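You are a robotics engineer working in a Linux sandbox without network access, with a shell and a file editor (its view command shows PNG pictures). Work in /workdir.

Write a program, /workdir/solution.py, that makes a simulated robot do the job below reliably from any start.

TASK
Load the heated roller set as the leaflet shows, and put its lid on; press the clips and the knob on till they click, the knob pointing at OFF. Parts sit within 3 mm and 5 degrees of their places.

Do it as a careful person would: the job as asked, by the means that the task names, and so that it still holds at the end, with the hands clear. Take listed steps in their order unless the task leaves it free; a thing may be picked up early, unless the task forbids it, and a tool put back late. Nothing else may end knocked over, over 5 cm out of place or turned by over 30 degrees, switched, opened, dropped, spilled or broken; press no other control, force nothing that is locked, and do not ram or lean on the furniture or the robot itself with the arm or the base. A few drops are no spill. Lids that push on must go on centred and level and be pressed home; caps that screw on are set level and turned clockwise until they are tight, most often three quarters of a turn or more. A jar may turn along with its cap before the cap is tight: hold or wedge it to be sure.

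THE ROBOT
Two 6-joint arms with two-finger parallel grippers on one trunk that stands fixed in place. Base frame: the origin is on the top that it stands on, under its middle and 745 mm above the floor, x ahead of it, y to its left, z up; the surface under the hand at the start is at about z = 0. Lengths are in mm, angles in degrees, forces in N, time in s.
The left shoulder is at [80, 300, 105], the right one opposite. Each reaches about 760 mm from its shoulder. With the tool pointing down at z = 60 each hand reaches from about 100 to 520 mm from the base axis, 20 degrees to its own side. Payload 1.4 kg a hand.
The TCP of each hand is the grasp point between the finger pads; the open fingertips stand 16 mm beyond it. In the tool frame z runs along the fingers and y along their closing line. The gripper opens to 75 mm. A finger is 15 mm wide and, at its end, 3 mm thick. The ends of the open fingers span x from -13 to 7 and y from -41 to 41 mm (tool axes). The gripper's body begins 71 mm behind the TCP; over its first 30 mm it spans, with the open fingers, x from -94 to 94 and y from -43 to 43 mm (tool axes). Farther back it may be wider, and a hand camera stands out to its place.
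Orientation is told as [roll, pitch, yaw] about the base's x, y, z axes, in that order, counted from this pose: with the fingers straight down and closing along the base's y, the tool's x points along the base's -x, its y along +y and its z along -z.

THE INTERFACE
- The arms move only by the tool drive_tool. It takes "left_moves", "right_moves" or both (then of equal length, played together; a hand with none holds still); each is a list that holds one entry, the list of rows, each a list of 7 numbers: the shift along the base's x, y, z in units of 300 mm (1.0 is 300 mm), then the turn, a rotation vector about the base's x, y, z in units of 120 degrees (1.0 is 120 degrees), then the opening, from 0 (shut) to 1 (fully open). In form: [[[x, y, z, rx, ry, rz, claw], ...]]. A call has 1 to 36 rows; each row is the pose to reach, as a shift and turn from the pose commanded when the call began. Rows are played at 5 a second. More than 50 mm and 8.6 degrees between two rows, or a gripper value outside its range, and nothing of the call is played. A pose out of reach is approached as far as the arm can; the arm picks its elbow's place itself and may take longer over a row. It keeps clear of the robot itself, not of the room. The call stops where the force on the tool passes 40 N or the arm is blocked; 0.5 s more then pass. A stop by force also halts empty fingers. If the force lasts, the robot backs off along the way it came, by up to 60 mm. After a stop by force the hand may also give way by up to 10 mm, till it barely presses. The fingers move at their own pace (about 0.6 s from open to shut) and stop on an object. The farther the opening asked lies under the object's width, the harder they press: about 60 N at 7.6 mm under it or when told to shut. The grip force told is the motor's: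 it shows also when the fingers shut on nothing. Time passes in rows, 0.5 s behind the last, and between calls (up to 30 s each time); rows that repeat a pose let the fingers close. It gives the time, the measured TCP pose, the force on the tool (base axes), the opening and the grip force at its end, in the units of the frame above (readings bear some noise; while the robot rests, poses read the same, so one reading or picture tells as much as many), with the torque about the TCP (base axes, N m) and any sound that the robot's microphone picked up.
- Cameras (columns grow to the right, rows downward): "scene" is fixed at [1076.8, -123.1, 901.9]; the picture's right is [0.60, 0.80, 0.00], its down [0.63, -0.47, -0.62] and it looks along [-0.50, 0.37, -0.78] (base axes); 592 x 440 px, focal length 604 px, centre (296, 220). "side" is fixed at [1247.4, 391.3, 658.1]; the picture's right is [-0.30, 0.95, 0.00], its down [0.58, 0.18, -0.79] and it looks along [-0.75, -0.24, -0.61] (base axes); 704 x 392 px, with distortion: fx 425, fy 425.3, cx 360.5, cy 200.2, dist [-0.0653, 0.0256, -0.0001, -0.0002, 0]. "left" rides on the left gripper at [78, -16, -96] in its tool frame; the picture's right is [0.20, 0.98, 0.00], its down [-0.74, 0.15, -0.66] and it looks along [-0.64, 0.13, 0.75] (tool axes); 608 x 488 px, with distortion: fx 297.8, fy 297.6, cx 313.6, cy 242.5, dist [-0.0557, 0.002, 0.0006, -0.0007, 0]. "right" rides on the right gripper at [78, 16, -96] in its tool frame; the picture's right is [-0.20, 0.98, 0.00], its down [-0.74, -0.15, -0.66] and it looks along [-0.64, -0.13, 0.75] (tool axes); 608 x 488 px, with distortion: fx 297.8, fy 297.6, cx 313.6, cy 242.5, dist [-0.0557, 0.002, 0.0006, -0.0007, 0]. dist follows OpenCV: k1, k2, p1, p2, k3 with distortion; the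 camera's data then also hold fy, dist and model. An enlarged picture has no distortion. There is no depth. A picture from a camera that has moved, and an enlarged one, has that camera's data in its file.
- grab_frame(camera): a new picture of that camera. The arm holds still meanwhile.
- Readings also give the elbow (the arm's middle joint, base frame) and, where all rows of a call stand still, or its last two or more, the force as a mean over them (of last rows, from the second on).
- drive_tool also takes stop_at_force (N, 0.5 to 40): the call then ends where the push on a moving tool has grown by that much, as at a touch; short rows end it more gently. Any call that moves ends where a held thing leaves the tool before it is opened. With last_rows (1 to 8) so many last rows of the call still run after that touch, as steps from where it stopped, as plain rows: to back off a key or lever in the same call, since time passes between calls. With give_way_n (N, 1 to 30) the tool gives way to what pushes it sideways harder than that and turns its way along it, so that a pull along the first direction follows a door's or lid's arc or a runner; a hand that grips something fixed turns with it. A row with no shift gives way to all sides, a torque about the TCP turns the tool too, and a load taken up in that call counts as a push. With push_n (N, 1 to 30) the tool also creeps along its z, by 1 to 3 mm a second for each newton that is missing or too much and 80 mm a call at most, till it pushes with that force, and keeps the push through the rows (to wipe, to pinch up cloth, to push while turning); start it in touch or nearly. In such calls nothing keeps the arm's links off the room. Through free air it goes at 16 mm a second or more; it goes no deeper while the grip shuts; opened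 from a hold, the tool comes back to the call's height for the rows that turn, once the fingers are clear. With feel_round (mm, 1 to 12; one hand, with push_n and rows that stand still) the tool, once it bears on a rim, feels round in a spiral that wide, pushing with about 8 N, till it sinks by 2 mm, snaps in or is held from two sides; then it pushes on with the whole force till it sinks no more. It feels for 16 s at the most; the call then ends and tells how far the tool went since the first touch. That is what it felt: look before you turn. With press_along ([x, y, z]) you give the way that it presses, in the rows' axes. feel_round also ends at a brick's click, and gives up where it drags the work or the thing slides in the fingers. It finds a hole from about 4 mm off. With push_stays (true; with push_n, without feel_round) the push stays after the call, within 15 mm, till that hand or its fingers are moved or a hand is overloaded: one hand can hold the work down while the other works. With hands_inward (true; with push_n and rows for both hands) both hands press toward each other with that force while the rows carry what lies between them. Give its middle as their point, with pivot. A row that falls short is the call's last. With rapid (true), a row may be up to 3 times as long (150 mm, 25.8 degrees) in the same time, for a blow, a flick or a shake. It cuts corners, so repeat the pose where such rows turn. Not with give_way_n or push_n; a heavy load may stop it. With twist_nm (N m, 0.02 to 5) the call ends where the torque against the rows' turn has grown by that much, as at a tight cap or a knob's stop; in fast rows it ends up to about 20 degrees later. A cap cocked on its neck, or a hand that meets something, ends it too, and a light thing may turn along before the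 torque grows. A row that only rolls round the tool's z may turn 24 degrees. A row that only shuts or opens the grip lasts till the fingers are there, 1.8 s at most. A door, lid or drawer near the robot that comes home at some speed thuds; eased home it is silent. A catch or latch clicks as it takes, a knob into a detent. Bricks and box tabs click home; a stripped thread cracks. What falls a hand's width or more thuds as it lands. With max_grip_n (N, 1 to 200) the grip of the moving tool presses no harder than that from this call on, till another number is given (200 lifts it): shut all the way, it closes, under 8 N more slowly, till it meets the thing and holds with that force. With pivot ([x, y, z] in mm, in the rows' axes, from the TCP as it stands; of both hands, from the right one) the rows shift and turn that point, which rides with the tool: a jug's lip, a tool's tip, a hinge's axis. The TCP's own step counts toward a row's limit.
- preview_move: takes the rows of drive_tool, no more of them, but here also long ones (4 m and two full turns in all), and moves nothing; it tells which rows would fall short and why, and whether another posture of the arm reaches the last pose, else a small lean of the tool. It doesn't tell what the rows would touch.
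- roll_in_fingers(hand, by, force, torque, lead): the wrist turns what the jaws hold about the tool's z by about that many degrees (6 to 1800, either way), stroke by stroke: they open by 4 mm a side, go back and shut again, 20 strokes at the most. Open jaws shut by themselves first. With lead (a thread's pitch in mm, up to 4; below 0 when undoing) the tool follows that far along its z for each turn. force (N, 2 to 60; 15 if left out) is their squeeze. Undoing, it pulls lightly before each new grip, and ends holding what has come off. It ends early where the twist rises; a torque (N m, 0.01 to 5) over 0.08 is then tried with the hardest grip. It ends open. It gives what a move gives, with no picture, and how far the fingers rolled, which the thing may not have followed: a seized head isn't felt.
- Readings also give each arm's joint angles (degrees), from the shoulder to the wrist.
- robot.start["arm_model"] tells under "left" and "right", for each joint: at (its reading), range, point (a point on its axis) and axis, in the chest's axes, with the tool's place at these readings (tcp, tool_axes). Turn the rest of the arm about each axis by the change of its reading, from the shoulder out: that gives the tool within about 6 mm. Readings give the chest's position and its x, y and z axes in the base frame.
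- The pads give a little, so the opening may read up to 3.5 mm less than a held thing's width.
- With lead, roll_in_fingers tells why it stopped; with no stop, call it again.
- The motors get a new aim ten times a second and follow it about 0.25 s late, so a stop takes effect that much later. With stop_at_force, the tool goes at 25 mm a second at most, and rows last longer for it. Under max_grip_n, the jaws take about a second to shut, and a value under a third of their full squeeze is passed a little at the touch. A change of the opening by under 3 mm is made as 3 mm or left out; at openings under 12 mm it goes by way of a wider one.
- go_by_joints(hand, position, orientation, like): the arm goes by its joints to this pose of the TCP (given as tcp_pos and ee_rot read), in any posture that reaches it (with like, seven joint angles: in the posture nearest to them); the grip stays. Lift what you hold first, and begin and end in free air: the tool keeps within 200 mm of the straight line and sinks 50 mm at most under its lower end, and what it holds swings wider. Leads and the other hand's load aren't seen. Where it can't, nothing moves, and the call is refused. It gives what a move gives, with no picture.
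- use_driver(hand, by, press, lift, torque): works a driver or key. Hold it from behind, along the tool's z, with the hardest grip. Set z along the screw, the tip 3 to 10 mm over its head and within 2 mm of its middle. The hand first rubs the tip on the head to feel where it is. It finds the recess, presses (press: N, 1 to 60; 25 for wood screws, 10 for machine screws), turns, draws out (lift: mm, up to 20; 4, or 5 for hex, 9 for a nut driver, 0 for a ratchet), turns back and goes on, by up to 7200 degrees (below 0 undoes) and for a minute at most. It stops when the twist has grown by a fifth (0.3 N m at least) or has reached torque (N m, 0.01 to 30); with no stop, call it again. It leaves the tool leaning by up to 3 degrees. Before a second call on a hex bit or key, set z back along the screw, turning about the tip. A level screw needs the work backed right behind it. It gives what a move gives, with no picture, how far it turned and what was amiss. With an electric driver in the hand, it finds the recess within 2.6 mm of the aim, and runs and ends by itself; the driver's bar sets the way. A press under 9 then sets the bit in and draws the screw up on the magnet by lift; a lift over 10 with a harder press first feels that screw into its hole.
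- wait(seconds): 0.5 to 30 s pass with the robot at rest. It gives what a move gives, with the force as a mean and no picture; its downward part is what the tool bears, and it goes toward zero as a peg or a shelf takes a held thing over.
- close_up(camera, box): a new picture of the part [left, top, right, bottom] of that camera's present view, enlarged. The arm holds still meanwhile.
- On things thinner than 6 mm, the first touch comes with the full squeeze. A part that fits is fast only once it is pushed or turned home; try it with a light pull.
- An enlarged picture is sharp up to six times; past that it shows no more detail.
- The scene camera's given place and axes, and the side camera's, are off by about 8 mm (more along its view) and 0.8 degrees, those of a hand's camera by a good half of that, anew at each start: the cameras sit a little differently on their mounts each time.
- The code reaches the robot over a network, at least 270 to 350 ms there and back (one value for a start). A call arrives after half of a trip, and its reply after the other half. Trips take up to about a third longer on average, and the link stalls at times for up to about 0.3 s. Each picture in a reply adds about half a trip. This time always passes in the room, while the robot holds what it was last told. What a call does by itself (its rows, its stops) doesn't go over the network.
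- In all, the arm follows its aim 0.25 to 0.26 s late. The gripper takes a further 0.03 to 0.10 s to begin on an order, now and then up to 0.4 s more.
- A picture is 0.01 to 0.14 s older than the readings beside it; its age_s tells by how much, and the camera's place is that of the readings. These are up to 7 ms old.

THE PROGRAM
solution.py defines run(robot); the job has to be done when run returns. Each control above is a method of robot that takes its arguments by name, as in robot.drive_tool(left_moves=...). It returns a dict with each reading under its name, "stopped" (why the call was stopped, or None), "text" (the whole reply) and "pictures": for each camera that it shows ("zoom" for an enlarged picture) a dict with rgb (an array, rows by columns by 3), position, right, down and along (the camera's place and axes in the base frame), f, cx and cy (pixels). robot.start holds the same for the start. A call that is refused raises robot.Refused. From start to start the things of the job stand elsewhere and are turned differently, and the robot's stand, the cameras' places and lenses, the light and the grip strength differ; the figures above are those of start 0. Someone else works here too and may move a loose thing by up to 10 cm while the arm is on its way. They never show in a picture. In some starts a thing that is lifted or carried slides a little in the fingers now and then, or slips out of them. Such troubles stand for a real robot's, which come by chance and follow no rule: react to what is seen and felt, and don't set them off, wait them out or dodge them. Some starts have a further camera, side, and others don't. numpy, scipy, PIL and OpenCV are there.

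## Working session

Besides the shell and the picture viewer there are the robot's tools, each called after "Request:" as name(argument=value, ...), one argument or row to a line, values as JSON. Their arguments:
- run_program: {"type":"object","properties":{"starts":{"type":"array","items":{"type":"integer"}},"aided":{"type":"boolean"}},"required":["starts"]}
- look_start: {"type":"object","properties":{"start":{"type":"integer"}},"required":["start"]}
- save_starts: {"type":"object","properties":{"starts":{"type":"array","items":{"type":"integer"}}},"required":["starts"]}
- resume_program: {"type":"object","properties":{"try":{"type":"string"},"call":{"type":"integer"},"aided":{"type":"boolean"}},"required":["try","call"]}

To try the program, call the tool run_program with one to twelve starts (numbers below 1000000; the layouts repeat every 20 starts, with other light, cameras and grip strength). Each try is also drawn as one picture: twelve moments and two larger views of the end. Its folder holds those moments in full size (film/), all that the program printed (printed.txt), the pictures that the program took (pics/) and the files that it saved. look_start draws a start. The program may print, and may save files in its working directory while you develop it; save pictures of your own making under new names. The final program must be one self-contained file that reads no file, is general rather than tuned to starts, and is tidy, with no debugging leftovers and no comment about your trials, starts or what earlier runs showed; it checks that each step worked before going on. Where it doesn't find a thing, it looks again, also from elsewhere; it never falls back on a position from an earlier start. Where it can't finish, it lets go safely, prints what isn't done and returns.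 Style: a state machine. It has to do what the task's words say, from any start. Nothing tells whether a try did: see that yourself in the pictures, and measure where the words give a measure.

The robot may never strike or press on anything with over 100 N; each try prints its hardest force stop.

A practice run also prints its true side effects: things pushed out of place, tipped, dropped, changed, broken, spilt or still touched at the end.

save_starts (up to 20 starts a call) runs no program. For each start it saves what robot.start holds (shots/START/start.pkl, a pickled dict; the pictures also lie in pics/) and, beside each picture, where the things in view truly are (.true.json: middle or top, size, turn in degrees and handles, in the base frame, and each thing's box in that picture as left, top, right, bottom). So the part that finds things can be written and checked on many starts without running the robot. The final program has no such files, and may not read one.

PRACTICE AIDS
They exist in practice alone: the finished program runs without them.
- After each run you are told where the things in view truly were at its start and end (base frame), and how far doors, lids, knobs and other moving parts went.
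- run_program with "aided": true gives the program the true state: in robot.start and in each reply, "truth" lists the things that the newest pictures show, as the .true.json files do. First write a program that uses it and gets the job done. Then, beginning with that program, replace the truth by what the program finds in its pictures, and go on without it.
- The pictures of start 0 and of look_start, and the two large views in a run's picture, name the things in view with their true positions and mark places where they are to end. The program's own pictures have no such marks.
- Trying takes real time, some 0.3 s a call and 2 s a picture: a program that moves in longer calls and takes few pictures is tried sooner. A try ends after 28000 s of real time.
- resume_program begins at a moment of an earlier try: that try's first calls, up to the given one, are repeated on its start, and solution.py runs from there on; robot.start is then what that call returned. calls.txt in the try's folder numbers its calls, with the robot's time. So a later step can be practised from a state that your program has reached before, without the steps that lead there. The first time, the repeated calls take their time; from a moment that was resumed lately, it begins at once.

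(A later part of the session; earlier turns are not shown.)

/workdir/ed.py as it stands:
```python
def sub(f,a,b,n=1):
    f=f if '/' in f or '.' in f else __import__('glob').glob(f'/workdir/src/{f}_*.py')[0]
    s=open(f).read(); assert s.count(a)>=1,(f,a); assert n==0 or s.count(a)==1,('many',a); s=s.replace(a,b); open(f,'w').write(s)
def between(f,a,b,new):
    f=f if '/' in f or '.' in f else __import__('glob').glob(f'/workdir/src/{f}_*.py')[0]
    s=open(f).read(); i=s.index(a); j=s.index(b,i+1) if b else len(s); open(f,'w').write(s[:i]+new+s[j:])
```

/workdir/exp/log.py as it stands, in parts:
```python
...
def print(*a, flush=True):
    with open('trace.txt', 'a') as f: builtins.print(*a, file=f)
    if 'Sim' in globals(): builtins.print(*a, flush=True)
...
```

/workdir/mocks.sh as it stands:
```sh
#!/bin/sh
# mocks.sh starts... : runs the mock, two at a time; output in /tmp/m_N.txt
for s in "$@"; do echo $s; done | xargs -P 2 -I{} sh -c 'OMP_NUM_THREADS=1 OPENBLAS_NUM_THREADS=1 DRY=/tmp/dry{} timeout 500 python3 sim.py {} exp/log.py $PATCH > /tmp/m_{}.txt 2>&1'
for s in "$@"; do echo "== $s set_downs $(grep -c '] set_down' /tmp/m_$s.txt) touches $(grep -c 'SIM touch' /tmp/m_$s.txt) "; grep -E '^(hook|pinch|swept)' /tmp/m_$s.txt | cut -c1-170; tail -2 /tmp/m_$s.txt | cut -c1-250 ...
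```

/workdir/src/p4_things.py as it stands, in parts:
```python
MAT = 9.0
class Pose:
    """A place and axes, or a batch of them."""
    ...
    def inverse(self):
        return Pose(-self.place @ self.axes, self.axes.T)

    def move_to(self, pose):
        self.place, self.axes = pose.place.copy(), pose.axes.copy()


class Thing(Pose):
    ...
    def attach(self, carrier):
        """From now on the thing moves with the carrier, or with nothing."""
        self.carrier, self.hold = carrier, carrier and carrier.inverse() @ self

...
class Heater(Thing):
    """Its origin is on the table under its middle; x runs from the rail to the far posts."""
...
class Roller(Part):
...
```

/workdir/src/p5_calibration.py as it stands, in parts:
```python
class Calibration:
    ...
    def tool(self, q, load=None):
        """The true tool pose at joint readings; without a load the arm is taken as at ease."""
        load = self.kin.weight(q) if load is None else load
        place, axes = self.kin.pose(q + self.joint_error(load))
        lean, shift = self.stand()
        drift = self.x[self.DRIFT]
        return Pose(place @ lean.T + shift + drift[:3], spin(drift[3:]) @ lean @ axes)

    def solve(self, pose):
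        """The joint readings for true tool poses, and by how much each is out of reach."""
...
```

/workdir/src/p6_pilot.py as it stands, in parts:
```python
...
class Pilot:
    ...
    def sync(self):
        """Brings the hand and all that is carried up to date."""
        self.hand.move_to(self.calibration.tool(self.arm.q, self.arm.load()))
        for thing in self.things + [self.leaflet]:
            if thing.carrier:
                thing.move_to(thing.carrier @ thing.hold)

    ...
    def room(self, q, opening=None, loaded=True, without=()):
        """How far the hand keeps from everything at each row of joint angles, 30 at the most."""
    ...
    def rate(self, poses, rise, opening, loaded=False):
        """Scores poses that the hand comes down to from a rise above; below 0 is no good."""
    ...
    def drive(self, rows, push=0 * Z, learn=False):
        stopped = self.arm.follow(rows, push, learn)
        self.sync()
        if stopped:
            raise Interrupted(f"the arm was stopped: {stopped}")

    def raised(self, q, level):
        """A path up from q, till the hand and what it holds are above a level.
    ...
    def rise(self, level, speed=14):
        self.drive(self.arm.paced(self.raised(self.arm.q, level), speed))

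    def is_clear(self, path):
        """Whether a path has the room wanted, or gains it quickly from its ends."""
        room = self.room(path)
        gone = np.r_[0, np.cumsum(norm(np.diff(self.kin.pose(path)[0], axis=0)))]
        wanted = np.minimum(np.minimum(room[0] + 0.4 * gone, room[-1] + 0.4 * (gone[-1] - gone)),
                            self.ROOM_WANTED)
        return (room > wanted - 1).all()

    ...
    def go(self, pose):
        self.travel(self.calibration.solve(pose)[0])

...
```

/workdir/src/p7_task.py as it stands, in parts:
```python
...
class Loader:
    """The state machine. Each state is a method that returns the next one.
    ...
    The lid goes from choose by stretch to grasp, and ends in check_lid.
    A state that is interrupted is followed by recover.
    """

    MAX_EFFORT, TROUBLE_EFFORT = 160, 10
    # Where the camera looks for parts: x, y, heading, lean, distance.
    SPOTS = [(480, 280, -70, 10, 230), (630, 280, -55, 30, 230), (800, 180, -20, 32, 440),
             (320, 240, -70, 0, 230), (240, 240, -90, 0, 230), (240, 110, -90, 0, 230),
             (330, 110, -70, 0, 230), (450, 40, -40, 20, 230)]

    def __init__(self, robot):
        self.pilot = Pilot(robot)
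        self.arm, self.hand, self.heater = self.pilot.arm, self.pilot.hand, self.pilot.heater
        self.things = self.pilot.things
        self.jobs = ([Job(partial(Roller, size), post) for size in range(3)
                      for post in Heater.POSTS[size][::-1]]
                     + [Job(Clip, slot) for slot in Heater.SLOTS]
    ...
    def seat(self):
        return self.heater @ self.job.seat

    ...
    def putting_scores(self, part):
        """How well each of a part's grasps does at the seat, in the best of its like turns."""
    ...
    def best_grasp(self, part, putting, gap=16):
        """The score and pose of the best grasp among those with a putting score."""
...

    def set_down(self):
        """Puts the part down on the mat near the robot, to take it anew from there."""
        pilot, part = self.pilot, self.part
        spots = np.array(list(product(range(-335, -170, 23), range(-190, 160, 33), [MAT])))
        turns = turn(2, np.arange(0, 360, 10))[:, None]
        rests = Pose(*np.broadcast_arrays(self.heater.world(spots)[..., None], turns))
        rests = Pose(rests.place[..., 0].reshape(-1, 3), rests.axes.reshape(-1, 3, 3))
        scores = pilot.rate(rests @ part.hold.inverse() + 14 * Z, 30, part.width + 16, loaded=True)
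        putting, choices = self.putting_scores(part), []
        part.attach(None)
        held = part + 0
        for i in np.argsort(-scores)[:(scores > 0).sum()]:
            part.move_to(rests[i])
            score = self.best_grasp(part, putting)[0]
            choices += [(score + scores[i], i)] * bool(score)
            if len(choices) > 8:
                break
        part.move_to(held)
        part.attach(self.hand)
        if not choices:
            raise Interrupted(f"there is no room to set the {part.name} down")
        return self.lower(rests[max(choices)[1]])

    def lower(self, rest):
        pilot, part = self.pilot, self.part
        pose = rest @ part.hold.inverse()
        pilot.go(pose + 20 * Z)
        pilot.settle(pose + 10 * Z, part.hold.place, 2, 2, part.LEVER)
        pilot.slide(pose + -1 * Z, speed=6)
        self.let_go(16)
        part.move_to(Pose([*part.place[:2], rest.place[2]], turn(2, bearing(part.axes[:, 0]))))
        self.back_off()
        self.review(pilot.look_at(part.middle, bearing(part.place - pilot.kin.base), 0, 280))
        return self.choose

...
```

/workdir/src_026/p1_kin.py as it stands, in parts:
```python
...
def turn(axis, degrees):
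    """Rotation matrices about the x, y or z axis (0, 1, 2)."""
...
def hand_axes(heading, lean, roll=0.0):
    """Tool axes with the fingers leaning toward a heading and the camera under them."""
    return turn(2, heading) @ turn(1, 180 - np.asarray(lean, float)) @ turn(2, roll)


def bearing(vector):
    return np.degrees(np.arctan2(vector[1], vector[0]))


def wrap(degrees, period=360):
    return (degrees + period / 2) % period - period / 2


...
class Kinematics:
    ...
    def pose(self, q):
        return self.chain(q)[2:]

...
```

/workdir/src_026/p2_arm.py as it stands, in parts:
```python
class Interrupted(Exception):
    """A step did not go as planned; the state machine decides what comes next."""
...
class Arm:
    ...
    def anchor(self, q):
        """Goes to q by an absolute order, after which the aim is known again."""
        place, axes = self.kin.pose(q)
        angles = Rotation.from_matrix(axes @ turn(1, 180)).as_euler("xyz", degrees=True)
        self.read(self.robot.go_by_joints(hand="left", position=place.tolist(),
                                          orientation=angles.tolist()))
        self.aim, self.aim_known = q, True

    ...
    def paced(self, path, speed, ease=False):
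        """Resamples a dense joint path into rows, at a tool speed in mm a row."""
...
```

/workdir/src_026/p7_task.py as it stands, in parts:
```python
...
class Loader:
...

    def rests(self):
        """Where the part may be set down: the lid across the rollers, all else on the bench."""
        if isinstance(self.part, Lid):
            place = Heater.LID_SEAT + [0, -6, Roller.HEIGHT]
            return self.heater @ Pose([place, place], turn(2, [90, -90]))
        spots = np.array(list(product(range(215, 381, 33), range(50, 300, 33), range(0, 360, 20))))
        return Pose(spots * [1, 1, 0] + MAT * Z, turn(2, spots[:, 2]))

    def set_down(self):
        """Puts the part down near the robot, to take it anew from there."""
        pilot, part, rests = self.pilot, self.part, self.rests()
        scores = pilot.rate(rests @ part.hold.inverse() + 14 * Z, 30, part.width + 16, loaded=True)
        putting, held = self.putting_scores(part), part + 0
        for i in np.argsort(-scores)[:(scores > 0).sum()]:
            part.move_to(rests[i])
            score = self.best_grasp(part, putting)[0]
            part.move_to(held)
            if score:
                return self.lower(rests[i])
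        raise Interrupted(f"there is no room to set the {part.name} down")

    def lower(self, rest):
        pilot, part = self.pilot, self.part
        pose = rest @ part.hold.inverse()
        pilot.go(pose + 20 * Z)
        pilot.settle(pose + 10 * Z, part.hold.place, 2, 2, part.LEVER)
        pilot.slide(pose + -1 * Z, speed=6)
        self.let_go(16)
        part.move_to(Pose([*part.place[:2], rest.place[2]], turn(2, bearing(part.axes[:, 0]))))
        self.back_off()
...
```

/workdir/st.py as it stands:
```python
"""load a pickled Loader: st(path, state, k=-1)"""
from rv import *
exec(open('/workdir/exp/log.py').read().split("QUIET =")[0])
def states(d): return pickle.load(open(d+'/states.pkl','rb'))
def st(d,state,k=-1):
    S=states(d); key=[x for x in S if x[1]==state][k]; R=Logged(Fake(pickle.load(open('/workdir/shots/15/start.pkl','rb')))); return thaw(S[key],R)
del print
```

```bash
cd /workdir && python3 - <<'E'
from ed import *
between('p7','    def set_down(self):','    def lower(self, rest):','''    def set_down(self):
        """Puts the part down on the mat, clear of the robot, to take it anew from there."""
        pilot, part = self.pilot, self.part
        spots = np.array(list(product(range(215, 381, 33), range(-82, 300, 33), range(0, 360, 10))))
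        rests = Pose(spots * [1, 1, 0] + MAT * Z, turn(2, spots[:, 2]))
        poses = rests @ part.hold.inverse() + 14 * Z
        clear = (pilot.calibration.solve(poses)[0][:, [0, 2]] < [60, 140]).all(1)
        rests, scores = rests[clear], pilot.rate(poses[clear], 30, part.width + 16, loaded=True)
        putting, held, choices = self.putting_scores(part), part + 0, []
        part.attach(None)
        for i in np.argsort(-scores)[:(scores > 0).sum()]:
            part.move_to(rests[i])
            score = self.best_grasp(part, putting)[0]
            choices += [(score + scores[i], i)] * bool(score)
            if len(choices) > 8:
                break
        part.move_to(held)
        part.attach(self.hand)
        if not choices:
            raise Interrupted(f"there is no room to set the {part.name} down")
        return self.lower(rests[max(choices)[1]])

''')
sub('p7',"(330, 110, -70, 0, 230), (450, 40, -40, 20, 230)]","(330, 110, -70, 0, 230), (450, 40, -40, 20, 230), (250, -20, -60, 10, 300)]")
E
time ./mocks.sh 9 11 0 14;  grep -A60 '] stretch' /tmp/m_9.txt | cut -c1-200 | head -60; grep 'SIM touch' /tmp/m_{9,11,0,14}.txt | head -30
```

```text
== 9 set_downs 14 touches 12 
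pinch 771.4699081457896 [274.2  40.1   9.4] 70 -25 11 [ 4.6 71.9 23.5 16.4 58.9 -9.5] -12.291263494252874 135.80680204672007
hook [-35.2  93.9   0. ] 12 16 18 6 [ 16.2  69.3  39.2  -9.9  84.9 -72.1] 8.67753643525769
hooked [0.3 0.1 0.4]
swept [-0.   0.4  0.3]
pinch 732.894533107461 [244.8 128.5   9.3] 76 -5 11 [ 2.3 63.3 43.5 -3.6 81.4  0.3] 16.35243920606308 0.0
pinch 732.329365541408 [244.3 128.8   9.4] 76 -5 11 [ 2.3 63.1 43.7 -3.6 81.4  0.3] 16.52328862117345 0.0
pinch 733.060924243839 [245.1 128.6   9.1] 76 -5 11 [ 2.3 63.4 43.2 -3.4 81.4  0.3] 16.47872898523977 0.0
pinched [ 0.1 -0.2 -0.4]
t 862.5500000000009 troubles ['there is no clear way', 'there is no clear way', 'there is no clear way', 'there is no clear way', 'there is no clear way', 'there is no clear way', 'there is no clear way', 'there is no clear way', 'there is no clear w
sim time 863 pics 129 calls 465 cpu 94
== 11 set_downs 14 touches 15 
pinch 779.9226035877258 [274.4  40.    9.4] 66 0 11 [10.  70.7 21.9 20.6 90.2  1.2] -15.438551421457007 140.07658834741486
hook [-33.8  94.5   0. ] 18 16 12 6 [ 14.1  65.8  44.4 -11.1  78.6 -75.2] 8.600026174662624
hooked [ 0.  -0.1 -0.4]
swept [ 0.1  0.4 -1.3]
pinch 746.6619281527361 [248.7 128.5   9.5] 78 -5 11 [ 2.2 67.7 35.  -1.5 84.1 -0.1] 12.365489251808356 3.469673463876156
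pinch 746.5059704391276 [248.5 128.6   9.4] 78 -5 11 [ 2.3 67.8 34.9 -1.3 84.2 -0.1] 12.280069465776336 3.5633895340084334
pinch 747.2406388993893 [249.2 128.7   9. ] 78 -5 11 [ 2.3 68.3 34.  -0.9 84.2 -0.1] 11.91791263845576 4.264548884120208
pinched [0.2 0.  1.1]
t 876.1500000000004 troubles ['things are not where they were', 'there is no clear way', 'there is no clear way', 'there is no clear way', 'there is no clear way', 'there is no clear way', 'there is no clear way', 'there is no clear way', 'there is n
sim time 876 pics 134 calls 472 cpu 93
== 0 set_downs 13 touches 9 
pinch 777.9137292809314 [274.6  39.8   9.2] 70 -25 11 [  4.5  72.7  22.5  16.8  62.5 -11.9] -7.752275454644916 132.00023817163844
hook [-39.   92.8   0. ] 18 16 12 6 [ 14.9  67.   44.  -12.3  83.1 -75.4] 8.70222909741871
hooked [ 0.2 -0.   0.9]
swept [-0.6 -0.  -2.6]
pinch 737.3729619260587 [245.8 127.3   9.5] 76 -5 11 [ 2.3 65.2 40.1 -2.2 84.9 -2.1] 16.9888682473171 0.0
t 169.34999999999994 troubles ['there is no clear way', 'there is no clear way', 'there is no clear way', 'there is no clear way', 'there is no clear way', 'there is no clear way', 'there is no clear way', 'there is no clear way', 'there is no clear 
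sim time 169 pics 18 calls 80 cpu 65
== 14 set_downs 14 touches 15 
pinch 773.7926391541032 [274.6  40.    9.2] 64 0 5 [ 8.6 70.2 23.5 28.6 90.4 -2.1] -8.07509130207692 137.6556430564465
hook [-37.5  93.2   0. ] 12 16 18 6 [ 14.7  70.5  37.9  -2.7  87.5 -76. ] 8.984490334503088
hooked [ 0.3 -0.2 -1.1]
swept [-0.4  0.1 -1.9]
pinch 731.6981753881747 [241.  127.7   9.3] 74 -5 11 [ 0.9 64.3 40.9  7.1 84.4 -3.9] 15.19487700503035 0.0
pinch 731.3314587595884 [240.7 127.9   9.4] 74 -5 11 [ 0.9 64.2 40.9  7.2 84.4 -3.8] 15.355870716432122 0.0
pinch 731.7904867314904 [241.1 127.8   9.1] 74 -5 11 [ 0.9 64.5 40.5  7.4 84.4 -3.8] 15.243614951246371 0.0
pinched [ 0.4 -0.1  0.8]
t 851.9000000000004 troubles ['things are not where they were', 'there is no clear way', 'there is no clear way', 'there is no clear way', 'there is no clear way', 'there is no clear way', 'there is no clear way', 'there is no clear way', 'there is n
sim time 852 pics 133 calls 460 cpu 97
[416 752s] stretch
  look #418 due seen 161.0 1.0 0.1 at [574.5 275.2 202.4] lean 44 heading -15
pinch 732.329365541408 [244.3 128.8   9.4] 76 -5 11 [ 2.3 63.1 43.7 -3.6 81.4  0.3] 16.52328862117345 0.0
  look #420   7.0 0.0 0.0 at [681.3 255.9 178.9] lean 56 heading -10
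pinch 733.060924243839 [245.1 128.6   9.1] 76 -5 11 [ 2.3 63.4 43.2 -3.4 81.4  0.3] 16.47872898523977 0.0
pinched [ 0.1 -0.2 -0.4]
[422 766s] grasp
   SIM grasp lid [245.3 128.5   9. ] side 0.5 lean 75 heading -9
[424 770s] carry
[424 770s] set_down
set_down: there is no clear way
[424 770s] recover
[425 773s] carry
[425 773s] set_down
set_down: there is no clear way
[425 773s] recover
[426 775s] carry
[426 775s] set_down
set_down: there is no clear way
[426 775s] recover
[427 777s] carry
[427 777s] set_down
set_down: there is no clear way
[427 777s] recover
[428 779s] carry
[428 779s] set_down
set_down: there is no clear way
[428 779s] recover
[429 780s] carry
[429 780s] set_down
set_down: there is no clear way
[429 780s] recover
[430 782s] carry
[430 782s] set_down
set_down: there is no clear way
[430 782s] recover
[431 784s] carry
[431 784s] set_down
set_down: there is no clear way
[431 784s] recover
[432 786s] carry
[432 786s] set_down
set_down: there is no clear way
[432 786s] recover
[433 788s] carry
[433 788s] set_down
set_down: there is no clear way
[433 788s] recover
[434 790s] carry
[434 790s] set_down
set_down: there is no clear way
[434 790s] recover
[435 791s] carry
[435 791s] set_down
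set_down: there is no clear way
[435 791s] recover
[436 793s] carry
[436 793s] set_down
set_down: there is no clear way
[436 793s] put_down
/tmp/m_9.txt:   SIM touch roller on lid top -0.9
/tmp/m_9.txt:   SIM touch clip [424.8  58.1  51.2] -1.6 call 294
/tmp/m_9.txt:   SIM touch clip [425.4  92.1  51.2] -1.5 call 325
/tmp/m_9.txt:   SIM touch heater [544. 128.   0.] -1.5 call 459
/tmp/m_9.txt:   SIM touch heater [544. 128.   0.] -1.6 call 460
/tmp/m_9.txt:   SIM touch heater [544. 128.   0.] -1.6 call 461
/tmp/m_9.txt:   SIM touch lid [789.8 251.2   9. ] -32.9 call 461
/tmp/m_9.txt:   SIM touch heater [544. 128.   0.] -1.6 call 462
/tmp/m_9.txt:   SIM touch lid [789.8 251.2   9. ] -32.8 call 462
/tmp/m_9.txt:   SIM touch heater [544. 128.   0.] -1.6 call 463
/tmp/m_9.txt:   SIM touch lid [789.8 251.2   9. ] -34.4 call 463
/tmp/m_9.txt:   SIM touch lid [789.8 251.2   9. ] -36.0 call 463
/tmp/m_11.txt:   SIM touch roller on lid top -0.3
/tmp/m_11.txt:   SIM touch roller on lid top -0.8
/tmp/m_11.txt:   SIM touch clip [431.6  64.2  51.2] -1.7 call 294
/tmp/m_11.txt:   SIM touch heater [552. 132.   0.] -1.0 call 463
/tmp/m_11.txt:   SIM touch heater [552. 132.   0.] -1.1 call 464
/tmp/m_11.txt:   SIM touch heater [552. 132.   0.] -1.7 call 465
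/tmp/m_11.txt:   SIM touch heater [552. 132.   0.] -1.6 call 466
/tmp/m_11.txt:   SIM touch heater [552. 132.   0.] -2.2 call 467
/tmp/m_11.txt:   SIM touch heater [552. 132.   0.] -2.2 call 468
/tmp/m_11.txt:   SIM touch lid [803.8 251.6   9. ] -32.7 call 468
/tmp/m_11.txt:   SIM touch heater [552. 132.   0.] -2.2 call 469
/tmp/m_11.txt:   SIM touch lid [803.8 251.6   9. ] -32.7 call 469
/tmp/m_11.txt:   SIM touch heater [552. 132.   0.] -2.4 call 470
/tmp/m_11.txt:   SIM touch lid [803.8 251.6   9. ] -31.2 call 470
/tmp/m_11.txt:   SIM touch lid [803.8 251.6   9. ] -35.6 call 470
/tmp/m_0.txt:   SIM touch clip [549.5 266.    9. ] -1.2 call 71
/tmp/m_0.txt:   SIM touch clip [549.5 266.    9. ] -3.5 call 72
/tmp/m_0.txt:   SIM touch clip [549.5 266.    9. ] -5.8 call 72
real	3m19.515s
user	5m47.555s
sys	0m3.837s
```

```bash
cd /workdir && cat > k13.py <<'E'
from st import *
np.set_printoptions(precision=0,suppress=True,linewidth=220)
L=st(sys.argv[1],'set_down',int(sys.argv[2])); p=L.pilot; part=L.part; p.sync()
got=[]
Loader.lower=lambda self,rest: got.append(rest)
t0=time.process_time(); L.set_down(); rest=got[0]; print(part.name,'rest',rest.place,bearing(rest.axes[:,0]),'cpu',time.process_time()-t0)
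goal=p.calibration.solve(rest@part.hold.inverse()+20*Z)[0]; print('from',p.arm.q,'to',goal)
for level in (65,135,175):
    up,down=p.raised(p.arm.q,level),p.raised(goal,level)[::-1]
    across=np.linspace(up[-1],down[0],16)
    T=p.calibration.tool(across)@part.hold
    print(level,'up',p.room(up),'down',p.room(down),'top',down[0],'\n  across',p.room(across),'\n  tilt',np.degrees(np.arccos(T.axes[:,2,2])),'\n  xyz',T.place[::3].tolist().__repr__()[:0],T.place[::3].ravel())
E
python3 k13.py /tmp/dry9 1; python3 k13.py /tmp/dry0 0
```

```text
lid rest [248.  83.   9.] -10.000000000000004 cpu 1.4137386660000002
from [ 2. 65. 33.  6. 82.  0.] to [ 16.  -1. 124.  63.  12. -93.]
65 up [13. 13. 14. 15. 16. 20. 25. 29.] down [21. 21. 21. 21. 21. 21. 21. 21.] top [ 16.  -3. 117.  71.  12. -94.] 
  across [ 29.   4. -10. -29. -31. -31. -31. -31. -31. -31. -31. -29. -21.  -9. -23.  21.] 
  tilt [ 3.  5. 10. 15. 19. 22. 23. 24. 23. 22. 20. 17. 13.  9.  5.  0.] 
  xyz  [793. 251.  73. 702. 218.  52. 599. 185.  43. 484. 150.  41. 363. 114.  48. 248.  83.  65.]
135 up [13. 15. 27. 30. 30. 30. 30. 30.] down [12. 22. 21. 21. 21. 21. 21. 21.] top [ 16.  -3. 101.  83.  12. -94.] 
  across [ 30.  30.  11.  -9.  -7. -17. -17. -21. -10. -11. -22.   5.   8.   9.  27.  12.] 
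  tilt [10.  7.  9. 13. 17. 20. 22. 23. 23. 22. 20. 17. 14. 10.  6.  5.] 
  xyz  [790. 251. 161. 704. 218. 130. 604. 185. 114. 495. 149. 109. 379. 111. 115. 268.  77. 135.]
175 up [13. 17. 30. 30. 30. 30. 30. 30.] down [-3.  5. 13. 21. 21. 21. 21. 21.] top [ 16.  -1.  90.  83.  12. -95.] 
  across [30. 30. 30. 30. 30. 13. -0.  3.  2.  9. 30. 26. 30. 30. 19. -3.] 
  tilt [14. 11. 11. 14. 17. 20. 22. 23. 23. 23. 21. 20. 18. 16. 14. 14.] 
  xyz  [784. 251. 211. 706. 218. 179. 617. 183. 162. 519. 144. 154. 413. 103. 159. 307.  66. 180.]
large roller rest [281. -82.   9.] -59.99999999999999 cpu 2.670874855
from [  1.  28.  60.  49.  81. -10.] to [60. 22. 88. 41. 90. -1.]
65 up [30. 30. 30. 30. 30. 30. 30. 30.] down [27. 27. 27. 27. 27. 27. 27. 27.] top [59. 22. 81. 49. 90. -1.] 
  across [ 30.  30.  30.  30.  30.  30.  30.  25.  22. -10. -26. -46. -27. -28.  -1.  27.] 
  tilt [16. 15. 14. 13. 12. 11. 10.  9.  7.  6.  5.  4.  3.  2.  1.  0.] 
  xyz  [586. 267. 151. 555. 168. 133. 505.  81. 115. 440.   9.  98. 364. -46.  81. 281. -82.  65.]
135 up [30. 30. 30. 30. 30. 30. 30. 30.] down [27. 27. 27. 27. 27. 27. 27. 27.] top [59. 25. 60. 67. 90. -1.] 
  across [ 30.  30.  30.  30.  30.  30.  30.  30.  23.  -0. -22. -41. -25. -28.  -1.  27.] 
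  tilt [16. 15. 14. 13. 12. 11. 10.  9.  7.  6.  5.  4.  3.  2.  1.  0.] 
  xyz  [586. 267. 151. 553. 169. 147. 503.  82. 143. 438.  10. 139. 363. -45. 137. 281. -82. 135.]
175 up [30. 30. 30. 30. 30. 30. 30. 30.] down [27. 27. 27. 27. 27. 27. 27. 27.] top [59. 31. 41. 80. 90. -1.] 
  across [ 30.  30.  30.  30.  30.  30.  30.  30.  23.  -1. -21. -42. -24. -25.  -1.  27.] 
  tilt [16. 15. 14. 13. 12. 11. 10.  9.  7.  6.  5.  4.  3.  2.  1.  0.] 
  xyz  [586. 267. 179. 554. 169. 177. 503.  82. 176. 438.  10. 175. 363. -45. 175. 281. -82. 175.]
```

```bash
cd /workdir
python3 - <<'E'
from ed import *
between('p7','    def set_down(self):','    def lower(self, rest):','''    def rests(self):
        """Where the part may be set down: on the mat, and the lid also across the rollers."""
        spots = np.array(list(product(range(215, 381, 20), range(50, 300, 33), range(0, 360, 20))))
        rests = Pose(spots * [1, 1, 0] + MAT * Z, turn(2, spots[:, 2]))
        if not isinstance(self.part, Lid):
            return rests
        top = self.heater @ Pose([Heater.LID_SEAT + [0, -6, Roller.HEIGHT]] * 2, turn(2, [90, -90]))
        return Pose(np.r_[rests.place, top.place], np.r_[rests.axes, top.axes])

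    def set_down(self):
        """Puts the part down to take it anew, if it can in a way that brings it to its seat."""
        pilot, part, rests = self.pilot, self.part, self.rests()
        poses = rests @ part.hold.inverse() + 14 * Z
        q = pilot.calibration.solve(poses)[0]
        easy = (q[:, 0] < 60) & (q[:, 2] < 140) & (abs(q[:, 4] - 90) < 58)
        rests, scores = rests[easy], pilot.rate(poses[easy], 30, part.width + 16, loaded=True)
        direct, held = self.putting_scores(part), part + 0
        order = np.argsort(-scores)[:(scores > 0).sum()]
        for putting, i in product((direct, np.ones_like(direct)), order):
            part.attach(None)
            part.move_to(rests[i])
            score = self.best_grasp(part, putting)[0]
            part.move_to(held)
            part.attach(self.hand)
            if score:
                return self.lower(rests[i])
        raise Interrupted(f"there is no room to set the {part.name} down")

''')
sub('p7',", (250, -20, -60, 10, 300)]","]")
E
time ./mocks.sh 9 11 0 14;  grep -A60 '] stretch' /tmp/m_9.txt | cut -c1-200 | head -60; grep 'SIM touch' /tmp/m_{9,11,0,14}.txt | head -20
```

```text
== 9 set_downs 3 touches 3 
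pinch 771.4699081457896 [274.2  40.1   9.4] 70 -25 11 [ 4.6 71.9 23.5 16.4 58.9 -9.5] -12.291263494252874 135.80680204672007
hook [-35.2  93.9   0. ] 12 16 18 6 [ 16.2  69.3  39.2  -9.9  84.9 -72.1] 8.67753643525769
hooked [0.3 0.1 0.4]
swept [-0.   0.4  0.3]
pinch 732.894533107461 [244.8 128.5   9.3] 76 -5 11 [ 2.3 63.3 43.5 -3.6 81.4  0.3] 16.35243920606308 0.0
pinch 732.4893225487059 [244.5 128.5   9.4] 76 -5 11 [ 2.3 63.2 43.6 -3.5 81.4  0.3] 16.37440582758275 0.0
pinch 733.1151227132318 [245.1 128.6   9. ] 76 -5 11 [ 2.3 63.5 43.1 -3.3 81.4  0.3] 16.47635253891532 0.0
pinched [-0.1 -0.3 -1. ]
t 883.2500000000007 troubles ['left 0']
sim time 883 pics 146 calls 482 cpu 78
== 11 set_downs 15 touches 46 
pinch 780.113245190941 [274.4  39.9   9.5] 66 0 11 [10.  70.7 22.  20.6 90.2  1.2] -15.41416951969044 140.04800415304663
hook [-33.8  94.6   0. ] 18 16 18 6 [ 13.9  69.4  35.2  -2.2  77.6 -81.5] 8.942414635215666
hooked [ 0.1 -0.3 -0.5]
swept [-0.9 -0.2 -2.4]
pinch 745.9531479872124 [247.8 127.7   9.3] 78 -5 11 [ 2.3 67.4 35.8 -1.9 84.1 -0.1] 12.181071276386092 2.933068835269552
pinch 745.9578489825352 [247.9 127.8   9.2] 78 -5 11 [ 2.3 67.4 35.6 -1.7 84.2 -0.1] 12.125028741375061 3.0726142247740524
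pinch 746.3822354290461 [248.3 127.8   9.1] 78 -5 11 [ 2.3 67.7 35.  -1.4 84.2 -0.1] 12.00635821181389 3.495547833220426
pinched [-0.   0.1  0.5]
t 867.3000000000005 troubles ['things are not where they were', 'there is no clear way', 'there is no clear way', 'there is no clear way', 'there is no clear way', 'there is no clear way', 'there is no clear way', 'there is no clear way', 'there is n
sim time 867 pics 134 calls 471 cpu 94
== 0 set_downs 15 touches 42 
pinch 777.9137292809314 [274.6  39.8   9.2] 70 -25 11 [  4.5  72.7  22.5  16.8  62.5 -11.9] -7.752275454644916 132.00023817163844
hook [-39.   92.8   0. ] 18 16 12 6 [ 14.9  67.   44.  -12.3  83.1 -75.4] 8.70222909741871
hooked [ 0.2 -0.   0.9]
swept [-0.6 -0.  -2.6]
pinch 737.3729619260587 [245.8 127.3   9.5] 76 -5 11 [ 2.3 65.2 40.1 -2.2 84.9 -2.1] 16.9888682473171 0.0
pinch 737.467436284993 [245.9 127.6   9.3] 76 -5 11 [ 2.3 65.3 40.  -2.1 84.9 -2.1] 16.77829484633429 0.014487013078665
pinch 737.9598321363069 [246.4 127.6   9.1] 78 -5 11 [ 2.3 64.2 44.  -7.1 84.8 -1.9] 12.010626212961 0.0
pinched [-0.1  0.  -0.6]
t 862.4000000000004 troubles ['there is no clear way', 'there is no clear way', 'there is no clear way', 'there is no clear way', 'there is no clear way', 'there is no clear way', 'there is no clear way', 'there is no clear way', 'there is no clear w
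sim time 862 pics 130 calls 465 cpu 92
== 14 set_downs 3 touches 4 
pinch 773.7277425583469 [274.5  40.1   9.2] 64 0 5 [ 8.6 70.2 23.4 28.6 90.4 -2.1] -8.117459621860966 137.70320092352154
hook [-37.4  93.2   0. ] 12 16 18 6 [ 14.7  70.3  38.2  -2.9  87.5 -76.2] 9.019644791789084
hooked [ 0.1  0.  -1.1]
swept [-0.8 -0.  -2. ]
pinch 735.3394079423182 [244.7 128.8   9.4] 76 -5 11 [ 0.8 64.4 42.5  3.4 84.3 -3.7] 15.874074483295786 0.0
pinch 735.0107062213259 [244.5 128.9   9.5] 76 -5 11 [ 0.8 64.3 42.6  3.5 84.4 -3.6] 15.889235631395977 0.0
pinch 735.4609777495369 [244.9 128.8   9.1] 76 -5 11 [ 0.8 64.5 42.2  3.6 84.4 -3.6] 15.849753391394245 0.0
pinched [-0.1  0.1 -3.3]
t 857.1500000000004 troubles ['things are not where they were', 'left 0']
sim time 857 pics 143 calls 467 cpu 73
[424 761s] stretch
  look #426 due seen 159.0 1.0 0.2 at [574.8 275.  202.4] lean 44 heading -15
pinch 732.4893225487059 [244.5 128.5   9.4] 76 -5 11 [ 2.3 63.2 43.6 -3.5 81.4  0.3] 16.37440582758275 0.0
  look #428   3.0 0.0 0.0 at [682.3 255.8 182.1] lean 57 heading -10
pinch 733.1151227132318 [245.1 128.6   9. ] 76 -5 11 [ 2.3 63.5 43.1 -3.3 81.4  0.3] 16.47635253891532 0.0
pinched [-0.1 -0.3 -1. ]
[430 775s] grasp
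   SIM grasp lid [245.3 128.5   9. ] side 0.7 lean 75 heading -9
[432 778s] carry
[432 778s] set_down
   SIM released lid off [-0.9 -5.9 59.8] tilt 0.2 yaw 90.0 t 790
  look #440 due seen 167.0 1.0 0.6 at [459.7 141.7 270.9] lean 39 heading -19
[440 797s] choose
[440 797s] approach
  look #442  seen 37.0 1.0 0.0 at [581.6 120.7 246.2] lean 56 heading -16
  look #444  seen 68.0 1.0 0.0 at [581.  121.4 207.1] lean 56 heading -16
[444 804s] grasp
   SIM grasp lid [ 37.1  -5.9 113.2] side 0.1 lean 56 heading -16
[446 808s] carry
[446 808s] set_down
   SIM released lid off [-191.5  -11.5  -43.6] tilt 0.1 yaw 20.9 t 821
  look #454  seen 46.0 0.96 0.4 at [208.2  94.1 179. ] lean 7 heading -48
[454 828s] choose
[454 828s] approach
  look #456   13.0 0.0 0.0 at [233.9  84.3 141.5] lean 52 heading 20
  look #458   9.0 0.0 0.0 at [233.6  85.  102.9] lean 52 heading 20
[459 839s] grasp
   SIM grasp lid [-309.5  -49.5    9. ] side 0.3 lean 52 heading 20
[461 843s] carry
[461 843s] align
  look #463  seen 62.0 1.0 0.0 at [582.7 126.9 219.8] lean 52 heading -1
    fit lid [583.6 126.5 126.1] 1.00 1.05 moved [ 0.8 -0.5  0. ]
    fit lid [584.2 126.5 126.1] 1.00 1.03 moved [ 1.3 -0.5  0. ]
  look #466 due seen 99.0 1.0 0.2 at [581.6 127.8 194.4] lean 52 heading -1
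    fit lid [583.2 127.3 100.8] 1.00 1.03 moved [ 0.2 -0.   0. ]
    fit lid [583.3 127.4 100.8] 1.00 1.03 moved [ 0.3 -0.   0. ]
  look #469 due seen 112.0 1.0 0.1 at [579.7 127.8 159.4] lean 52 heading -1
    fit lid [580.5 127.7  65.8] 1.00 1.03 moved [0.2 0.  0. ]
    fit lid [580.6 127.7  65.8] 1.00 1.03 moved [0.4 0.  0. ]
[470 860s] insert
inserted [-0.2  0.1 -2.6] -2.0
[472 864s] release
   SIM released lid off [-0.8  0.1 -2.5] tilt 0.1 yaw 0.1 t 866
[475 869s] check_lid
  look #477 due seen 284.0 0.96 0.2 at [503.7 168.2 217.1] lean 31 heading -41
  look #479 due seen 213.0 0.98 0.4 at [464.6 125.5 242.8] lean 31 heading -9
lid 0.9701492537313433 [-0.9  0.1  0.3] [0.  0.1 0.1]
lid level [-0.9  0.1  0.2] [0.  0.1 0.1]
[479 877s] withdraw
t 883.2500000000007 troubles ['left 0']
sim time 883 pics 146 calls 482 cpu 78
/tmp/m_9.txt:   SIM touch roller on lid top -0.9
/tmp/m_9.txt:   SIM touch clip [425.4  92.1  51.2] -1.0 call 330
/tmp/m_9.txt:   SIM touch clip [425.4  92.1  51.2] -1.5 call 341
/tmp/m_11.txt:   SIM touch roller on lid top -0.8
/tmp/m_11.txt:   SIM touch clip [431.6  64.2  51.2] -1.4 call 287
/tmp/m_11.txt:   SIM touch heater [552. 132.   0.] -1.2 call 314
/tmp/m_11.txt:   SIM touch heater [552. 132.   0.] -1.0 call 316
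/tmp/m_11.txt:   SIM touch clip [432.7  98.1  51.2] -2.1 call 327
/tmp/m_11.txt:   SIM touch knob [436.6 208.1  52.5] -1.1 call 407
/tmp/m_11.txt:   SIM touch medium roller [616.  129.8  51.2] -3.4 call 454
/tmp/m_11.txt:   SIM touch medium roller [616.  129.8  51.2] -3.7 call 455
/tmp/m_11.txt:   SIM touch clip [433.9 132.1  51.2] -6.8 call 455
/tmp/m_11.txt:   SIM touch medium roller [616.  129.8  51.2] -4.6 call 456
/tmp/m_11.txt:   SIM touch clip [433.9 132.1  51.2] -6.6 call 456
/tmp/m_11.txt:   SIM touch heater [552. 132.   0.] -2.5 call 457
/tmp/m_11.txt:   SIM touch medium roller [616.  129.8  51.2] -3.8 call 457
/tmp/m_11.txt:   SIM touch clip [433.9 132.1  51.2] -6.8 call 457
/tmp/m_11.txt:   SIM touch heater [552. 132.   0.] -3.1 call 458
/tmp/m_11.txt:   SIM touch medium roller [512.  133.4  51.2] -5.3 call 458
/tmp/m_11.txt:   SIM touch clip [433.9 132.1  51.2] -6.8 call 458
real	2m56.063s
user	5m37.178s
sys	0m2.565s
```

```bash
cd /workdir && python3 k13.py /tmp/dry11 2; python3 k13.py /tmp/dry0 2; python3 k13.py /tmp/dry9 2; grep -B3 -A8 'not where they were' /tmp/m_11.txt | head -30 | cut -c1-160
```

```text
lid rest [275.  83.   9.] -100.0 cpu 1.1312845870000001
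from [18. 27. 59. 37. 92.  2.] to [ 55. -29. 139.  18. 115.  20.]
65 up [30. 30. 30. 30. 30. 30. 30. 30.] down [26. 26. 26. 26. 26. 26. 26. 26.] top [ 55. -29. 131.  26. 115.  20.] 
  across [ 30.  30.  28.  10.  -5. -18. -28. -36. -41. -44. -45. -44. -41. -21.   1.  26.] 
  tilt [0. 0. 1. 1. 1. 1. 1. 1. 1. 1. 1. 1. 1. 0. 0. 0.] 
  xyz  [589. 125. 137. 523.  89. 142. 454.  68. 137. 387.  61. 123. 326.  68.  98. 275.  83.  65.]
135 up [30. 30. 30. 30. 30. 30. 30. 30.] down [30. 30. 26. 26. 26. 26. 26. 26.] top [ 55. -27. 113.  41. 115.  19.] 
  across [ 30.  30.  29.  11.  -4. -16. -27. -34. -40. -43. -44. -43. -40. -17.  11.  30.] 
  tilt [0. 0. 1. 1. 1. 1. 1. 1. 1. 1. 1. 1. 1. 0. 0. 0.] 
  xyz  [589. 125. 137. 522.  89. 154. 453.  69. 162. 386.  63. 162. 326.  68. 153. 275.  83. 135.]
175 up [30. 30. 30. 30. 30. 30. 30. 30.] down [30. 30. 30. 26. 26. 26. 26. 26.] top [ 55. -24. 102.  49. 115.  19.] 
  across [ 30.  30.  29.  10.  -5. -18. -28. -36. -42. -45. -46. -45. -42. -18.  10.  30.] 
  tilt [0. 0. 1. 1. 1. 1. 1. 1. 1. 1. 1. 1. 1. 0. 0. 0.] 
  xyz  [589. 125. 176. 523.  89. 194. 455.  68. 203. 388.  61. 203. 327.  67. 194. 275.  83. 175.]
lid rest [275.  50.   9.] -100.0 cpu 1.052743978
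from [19. 28. 60. 35. 91. -0.] to [ 58. -22. 137.  12. 114.  16.]
65 up [30. 30. 30. 30. 30. 30. 30. 30.] down [30. 30. 30. 30. 30. 30. 30. 30.] top [ 58. -23. 129.  21. 114.  16.] 
  across [ 30.  30.  25.   5. -12. -26. -37. -46. -53. -57. -59. -59. -38. -19.   9.  30.] 
  tilt [0. 0. 0. 1. 1. 1. 1. 1. 1. 1. 1. 1. 1. 0. 0. 0.] 
  xyz  [590. 116. 139. 526.  74. 140. 458.  47. 133. 392.  36. 119. 329.  38.  96. 275.  50.  65.]
135 up [30. 30. 30. 30. 30. 30. 30. 30.] down [30. 30. 30. 30. 30. 30. 30. 30.] top [ 58. -22. 112.  36. 113.  16.] 
  across [ 30.  30.  26.   7. -10. -23. -35. -43. -50. -54. -56. -56. -36. -11.  17.  30.] 
  tilt [0. 0. 0. 1. 1. 1. 1. 1. 1. 1. 1. 1. 1. 0. 0. 0.] 
  xyz  [590. 116. 139. 524.  75. 153. 456.  49. 160. 390.  38. 159. 328.  39. 151. 275.  50. 135.]
175 up [30. 30. 30. 30. 30. 30. 30. 30.] down [30. 30. 30. 30. 30. 30. 30. 30.] top [ 58. -19. 101.  44. 113.  16.] 
  across [ 30.  30.  25.   6. -11. -25. -36. -45. -52. -56. -58. -58. -38. -12.  16.  30.] 
  tilt [0. 0. 0. 1. 1. 1. 1. 1. 1. 1. 1. 1. 1. 0. 0. 0.] 
  xyz  [590. 116. 175. 526.  74. 191. 458.  48. 199. 391.  37. 199. 329.  38. 191. 275.  50. 175.]
lid rest [235.  83.   9.] 20.0 cpu 0.8302415499999999
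from [19. 26. 61. 36. 90.  4.] to [ 31. -28. 137.  29.  45. -35.]
65 up [30. 30. 30. 30. 30. 30. 30. 30.] down [30. 30. 30. 30. 30. 30. 30. 30.] top [ 31. -28. 129.  37.  45. -35.] 
  across [ 30.  30.  30.  14.   0. -11. -21. -28. -32.  -8. -12.   3.   5.   5.  30.  30.] 
  tilt [0. 1. 2. 3. 4. 4. 4. 5. 5. 4. 4. 4. 3. 2. 1. 0.] 
  xyz  [582. 121. 139. 514. 104. 137. 444.  93. 129. 373.  86. 114. 303.  83.  92. 235.  83.  65.]
135 up [30. 30. 30. 30. 30. 30. 30. 30.] down [30. 30. 30. 30. 30. 30. 30. 30.] top [ 31. -25. 111.  52.  45. -36.] 
  across [ 30.  30.  30.  15.   1. -10. -20. -26. -31.  -7.  15.  30.  30.  30.  30.  30.] 
  tilt [0. 1. 2. 3. 4. 4. 5. 5. 5. 5. 4. 4. 3. 2. 1. 0.] 
  xyz  [582. 121. 139. 514. 105. 149. 443.  94. 154. 373.  87. 153. 303.  84. 146. 235.  83. 135.]
175 up [30. 30. 30. 30. 30. 30. 30. 30.] down [30. 30. 30. 30. 30. 30. 30. 30.] top [ 31. -21.  99.  61.  45. -36.] 
  across [ 30.  30.  30.  14.   0. -11. -21. -27. -32. -10.  13.  30.  30.  30.  30.  30.] 
  tilt [0. 1. 2. 3. 4. 4. 5. 5. 5. 5. 4. 4. 3. 2. 1. 0.] 
  xyz  [582. 121. 175. 515. 104. 187. 445.  93. 193. 375.  86. 193. 304.  83. 187. 235.  83. 175.]
    fit medium roller [351.3 145.    9. ] 0.30 0.93 moved [0. 0. 0.]
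    fit small roller [281.4 149.8   9.2] 0.60 1.00 moved [-0.3  0.5  0.2]
    fit small roller [281.3 150.    9.2] 0.57 1.00 moved [ 1.1 -2.4  0.2]
approach: things are not where they were
[130 250s] recover
[132 254s] search
  look #134  seen 70.0 1.0 0.5 at [290.  243.3 143.3] lean 11 heading -34
  look #136   0.0 0.0 0.0 at [213.3 252.5 142.9] lean 11 heading -56
[136 261s] choose
[136 261s] approach
  look #138   14.0 0.0 0.0 at [287.4 280.9  99.5] lean 56 heading -77
  look #140   6.0 0.0 0.0 at [286.1 280.9  61.2] lean 56 heading -78
--
   SIM touch medium roller [512.  133.4  51.2] -30.4 call 469
   SIM touch lid [587.2 126.4  57.5] -38.7 call 469
Not done: lid
t 867.3000000000005 troubles ['things are not where they were', 'there is no clear way', 'there is no clear way', 'there is no clear way', 'there is no clear wa
sim time 867 pics 134 calls 471 cpu 94
```

```bash
cd /workdir && python3 - <<'E'
from ed import *
between('p6','    def travel(self, goal):','    def go(self, pose):','''    def route(self, goal):
        """The rows of a clear way to joint angles: up as far as needed, across, and down."""
        ends = self.kin.pose(np.array([self.arm.q, goal]))[1]
        halfway = Rotation.from_matrix(ends).mean().as_matrix()
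        homes = self.calibration.solve(Pose(self.kin.base + [[270, -90, 250], [310, -70, 250]],
                                            [halfway, hand_axes(-13, 35)]))[0]
        for detour, level in product(([], [homes[0]], [homes[1]]), (0, 65, 95, 135, 175)):
            up, down = self.raised(self.arm.q, level), self.raised(goal, level)[::-1]
            stops = [up[-1], *detour, down[0]]
            across = np.vstack([np.linspace(a, b, int(abs(b - a).max() / 3) + 3)
                                for a, b in zip(stops, stops[1:])])
            upright = all(self.room(leg).min() > min(self.room(leg[[end]])[0], 5) - 2
                          for leg, end in ((up, 0), (down, -1)))
            if upright and self.is_clear(across):
                return [self.arm.paced(leg, speed, ease=True)
                        for leg, speed in ((up, 25), (across, 40), (down, 22))
                        if abs(leg[-1] - leg[0]).max() > 0.3] + [goal]
        return None

    def travel(self, goal):
        if not self.arm.aim_known:
            self.rise(135)
            self.arm.anchor(self.arm.q)
        rows = self.route(goal)
        if rows is None:
            raise Interrupted("there is no clear way")
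        self.drive(np.vstack(rows), learn=not self.arm.payload)

''')
E
cat > k14.py <<'E'
from st import *
np.set_printoptions(precision=0,suppress=True,linewidth=220)
L=st(sys.argv[1],'set_down',int(sys.argv[2])); pilot=L.pilot; part=L.part; pilot.sync(); rests=L.rests()
poses = rests @ part.hold.inverse() + 14 * Z
q = pilot.calibration.solve(poses)[0]
easy = (q[:, 0] < 62) & (q[:, 2] < 150) & (abs(q[:, 4] - 90) < 58)
rests, q, scores = rests[easy], q[easy], pilot.rate(poses[easy], 30, part.width + 16, loaded=True)
direct, held = L.putting_scores(part), part + 0
order = np.argsort(-scores)[:(scores > 0).sum()]; print(len(order)); out=[]
for i in order:
    part.attach(None); part.move_to(rests[i]); sc,g=L.best_grasp(part,direct)
    if sc: qq=pilot.calibration.solve(part@g)[0]
    part.move_to(held); part.attach(L.hand)
    if sc: out.append((sc+scores[i],i,sc,g,qq))
for tot,i,sc,g,qq in sorted(out,key=lambda o:-o[0])[:12]:
    t0=time.process_time(); r=pilot.route(q[i])
    print(rests.place[i],'yaw %.0f'%bearing(rests.axes[i][:,0]),round(scores[i]),q[i],'|',round(sc),'lean %.0f rel %.0f'%(np.degrees(np.arccos(-g.axes[2,2])),wrap(bearing(g.axes[:,2]),180)),qq,r and len(np.vstack(r)),'%.1f'%(time.process_time()-t0))
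E
python3 k14.py /tmp/dry11 2; python3 k14.py /tmp/dry0 2
```

```text
109
[235.  50.   9.] yaw -120 50 [ 60. -32. 142.  14. 102.  10.] | 154 lean 48 rel -10 [ 37.   6. 105.  72.  42. -94.] 18 0.6
[255.  50.   9.] yaw -120 50 [ 55. -29. 141.  12.  98.   7.] | 154 lean 48 rel -5 [ 34.   7. 104.  69.  42. -90.] 18 0.5
[275. 116.   9.] yaw -100 50 [ 49. -36. 144.  19. 110.  16.] | 155 lean 48 rel -10 [ 21.  -1. 113.  67.  42. -88.] 19 0.6
[235.  83.   9.] yaw -120 50 [ 54. -40. 145.  18.  98.   7.] | 154 lean 48 rel -5 [ 31.   1. 111.  72.  42. -95.] 15 0.4
[275.  83.   9.] yaw -100 49 [ 55. -29. 140.  16. 115.  20.] | 155 lean 48 rel -10 [ 27.  -0. 112.  60.  42. -79.] 20 0.6
[255. 149.   9.] yaw -100 50 [ 47. -47. 147.  26. 108.  14.] | 154 lean 48 rel -10 [ 15.  -6. 118.  74.  42. -97.] 17 0.2
[255. 116.   9.] yaw -100 49 [ 55. -39. 145.  22. 114.  19.] | 155 lean 48 rel -10 [ 22.  -6. 118.  65.  42. -86.] 14 0.4
[255.  83.   9.] yaw -100 49 [ 60. -31. 141.  20. 119.  23.] | 155 lean 48 rel -10 [ 29.  -5. 117.  58.  42. -76.] 20 0.7
[275. 149.   9.] yaw -100 50 [ 41. -43. 147.  22. 104.  11.] | 154 lean 48 rel -5 [ 14.  -4. 116.  69.  42. -91.] 18 0.3
[275. 215.   9.] yaw -80 49 [ 35. -50. 148.  30. 115.  19.] | 154 lean 48 rel -10 [ -3. -11. 122.  72.  42. -93.] 15 0.2
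[275. 182.   9.] yaw -80 49 [ 45. -43. 145.  29. 123.  27.] | 155 lean 48 rel -10 [  6. -13. 124.  62.  42. -80.] 14 0.2
[275. 149.   9.] yaw -80 48 [ 53. -35. 141.  29. 128.  33.] | 155 lean 48 rel -10 [ 14. -15. 126.  53.  44. -68.] 16 0.5
120
[255.  50.   9.] yaw -120 51 [ 52. -28. 142.   9.  92.   1.] | 153 lean 48 rel -10 [ 35.  11. 101.  73.  43. -99.] 18 0.5
[235.  50.   9.] yaw -120 51 [ 57. -31. 144.  11.  96.   4.] | 153 lean 48 rel -10 [ 37.   7. 106.  70.  43. -95.] 18 0.6
[275. 149.   9.] yaw -100 50 [ 38. -44. 148.  19.  97.   4.] | 153 lean 48 rel -10 [ 14.  -0. 115.  72.  43. -99.] 14 0.2
[275. 116.   9.] yaw -100 50 [ 47. -37. 146.  15. 104.   9.] | 154 lean 48 rel -10 [ 21.  -0. 114.  65.  43. -89.] 18 0.3
[255. 149.   9.] yaw -100 50 [ 43. -48. 149.  23. 101.   7.] | 153 lean 48 rel -10 [ 15.  -5. 119.  71.  43. -98.] 15 0.2
[275.  83.   9.] yaw -100 50 [ 53. -29. 142.  13. 110.  13.] | 154 lean 48 rel -10 [ 27.   1. 114.  57.  43. -80.] 20 0.7
[275.  50.   9.] yaw -100 49 [ 58. -22. 138.  10. 114.  16.] | 154 lean 48 rel -10 [ 33.   3. 112.  51.  44. -71.] 21 0.7
[235.  83.   9.] yaw -120 51 [ 51. -39. 147.  16.  91.   0.] | 152 lean 52 rel -5 [  29.    3.  113.   72.   39. -100.] 15 0.4
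[255. 116.   9.] yaw -100 50 [ 52. -40. 147.  19. 108.  12.] | 154 lean 48 rel -10 [ 23.  -5. 119.  63.  43. -87.] 14 0.5
[255.  83.   9.] yaw -100 49 [ 58. -32. 144.  16. 113.  16.] | 154 lean 48 rel -10 [ 29.  -4. 118.  55.  43. -77.] 15 0.4
[255.  83.   9.] yaw -120 51 [ 46. -35. 146.  13.  87.  -3.] | 152 lean 52 rel -5 [  27.    8.  108.   74.   39. -103.] 17 0.6
[215.  83.   9.] yaw -120 50 [ 57. -43. 148.  18.  96.   3.] | 153 lean 48 rel -10 [  34.    1.  113.   73.   43. -100.] 15 0.4
```

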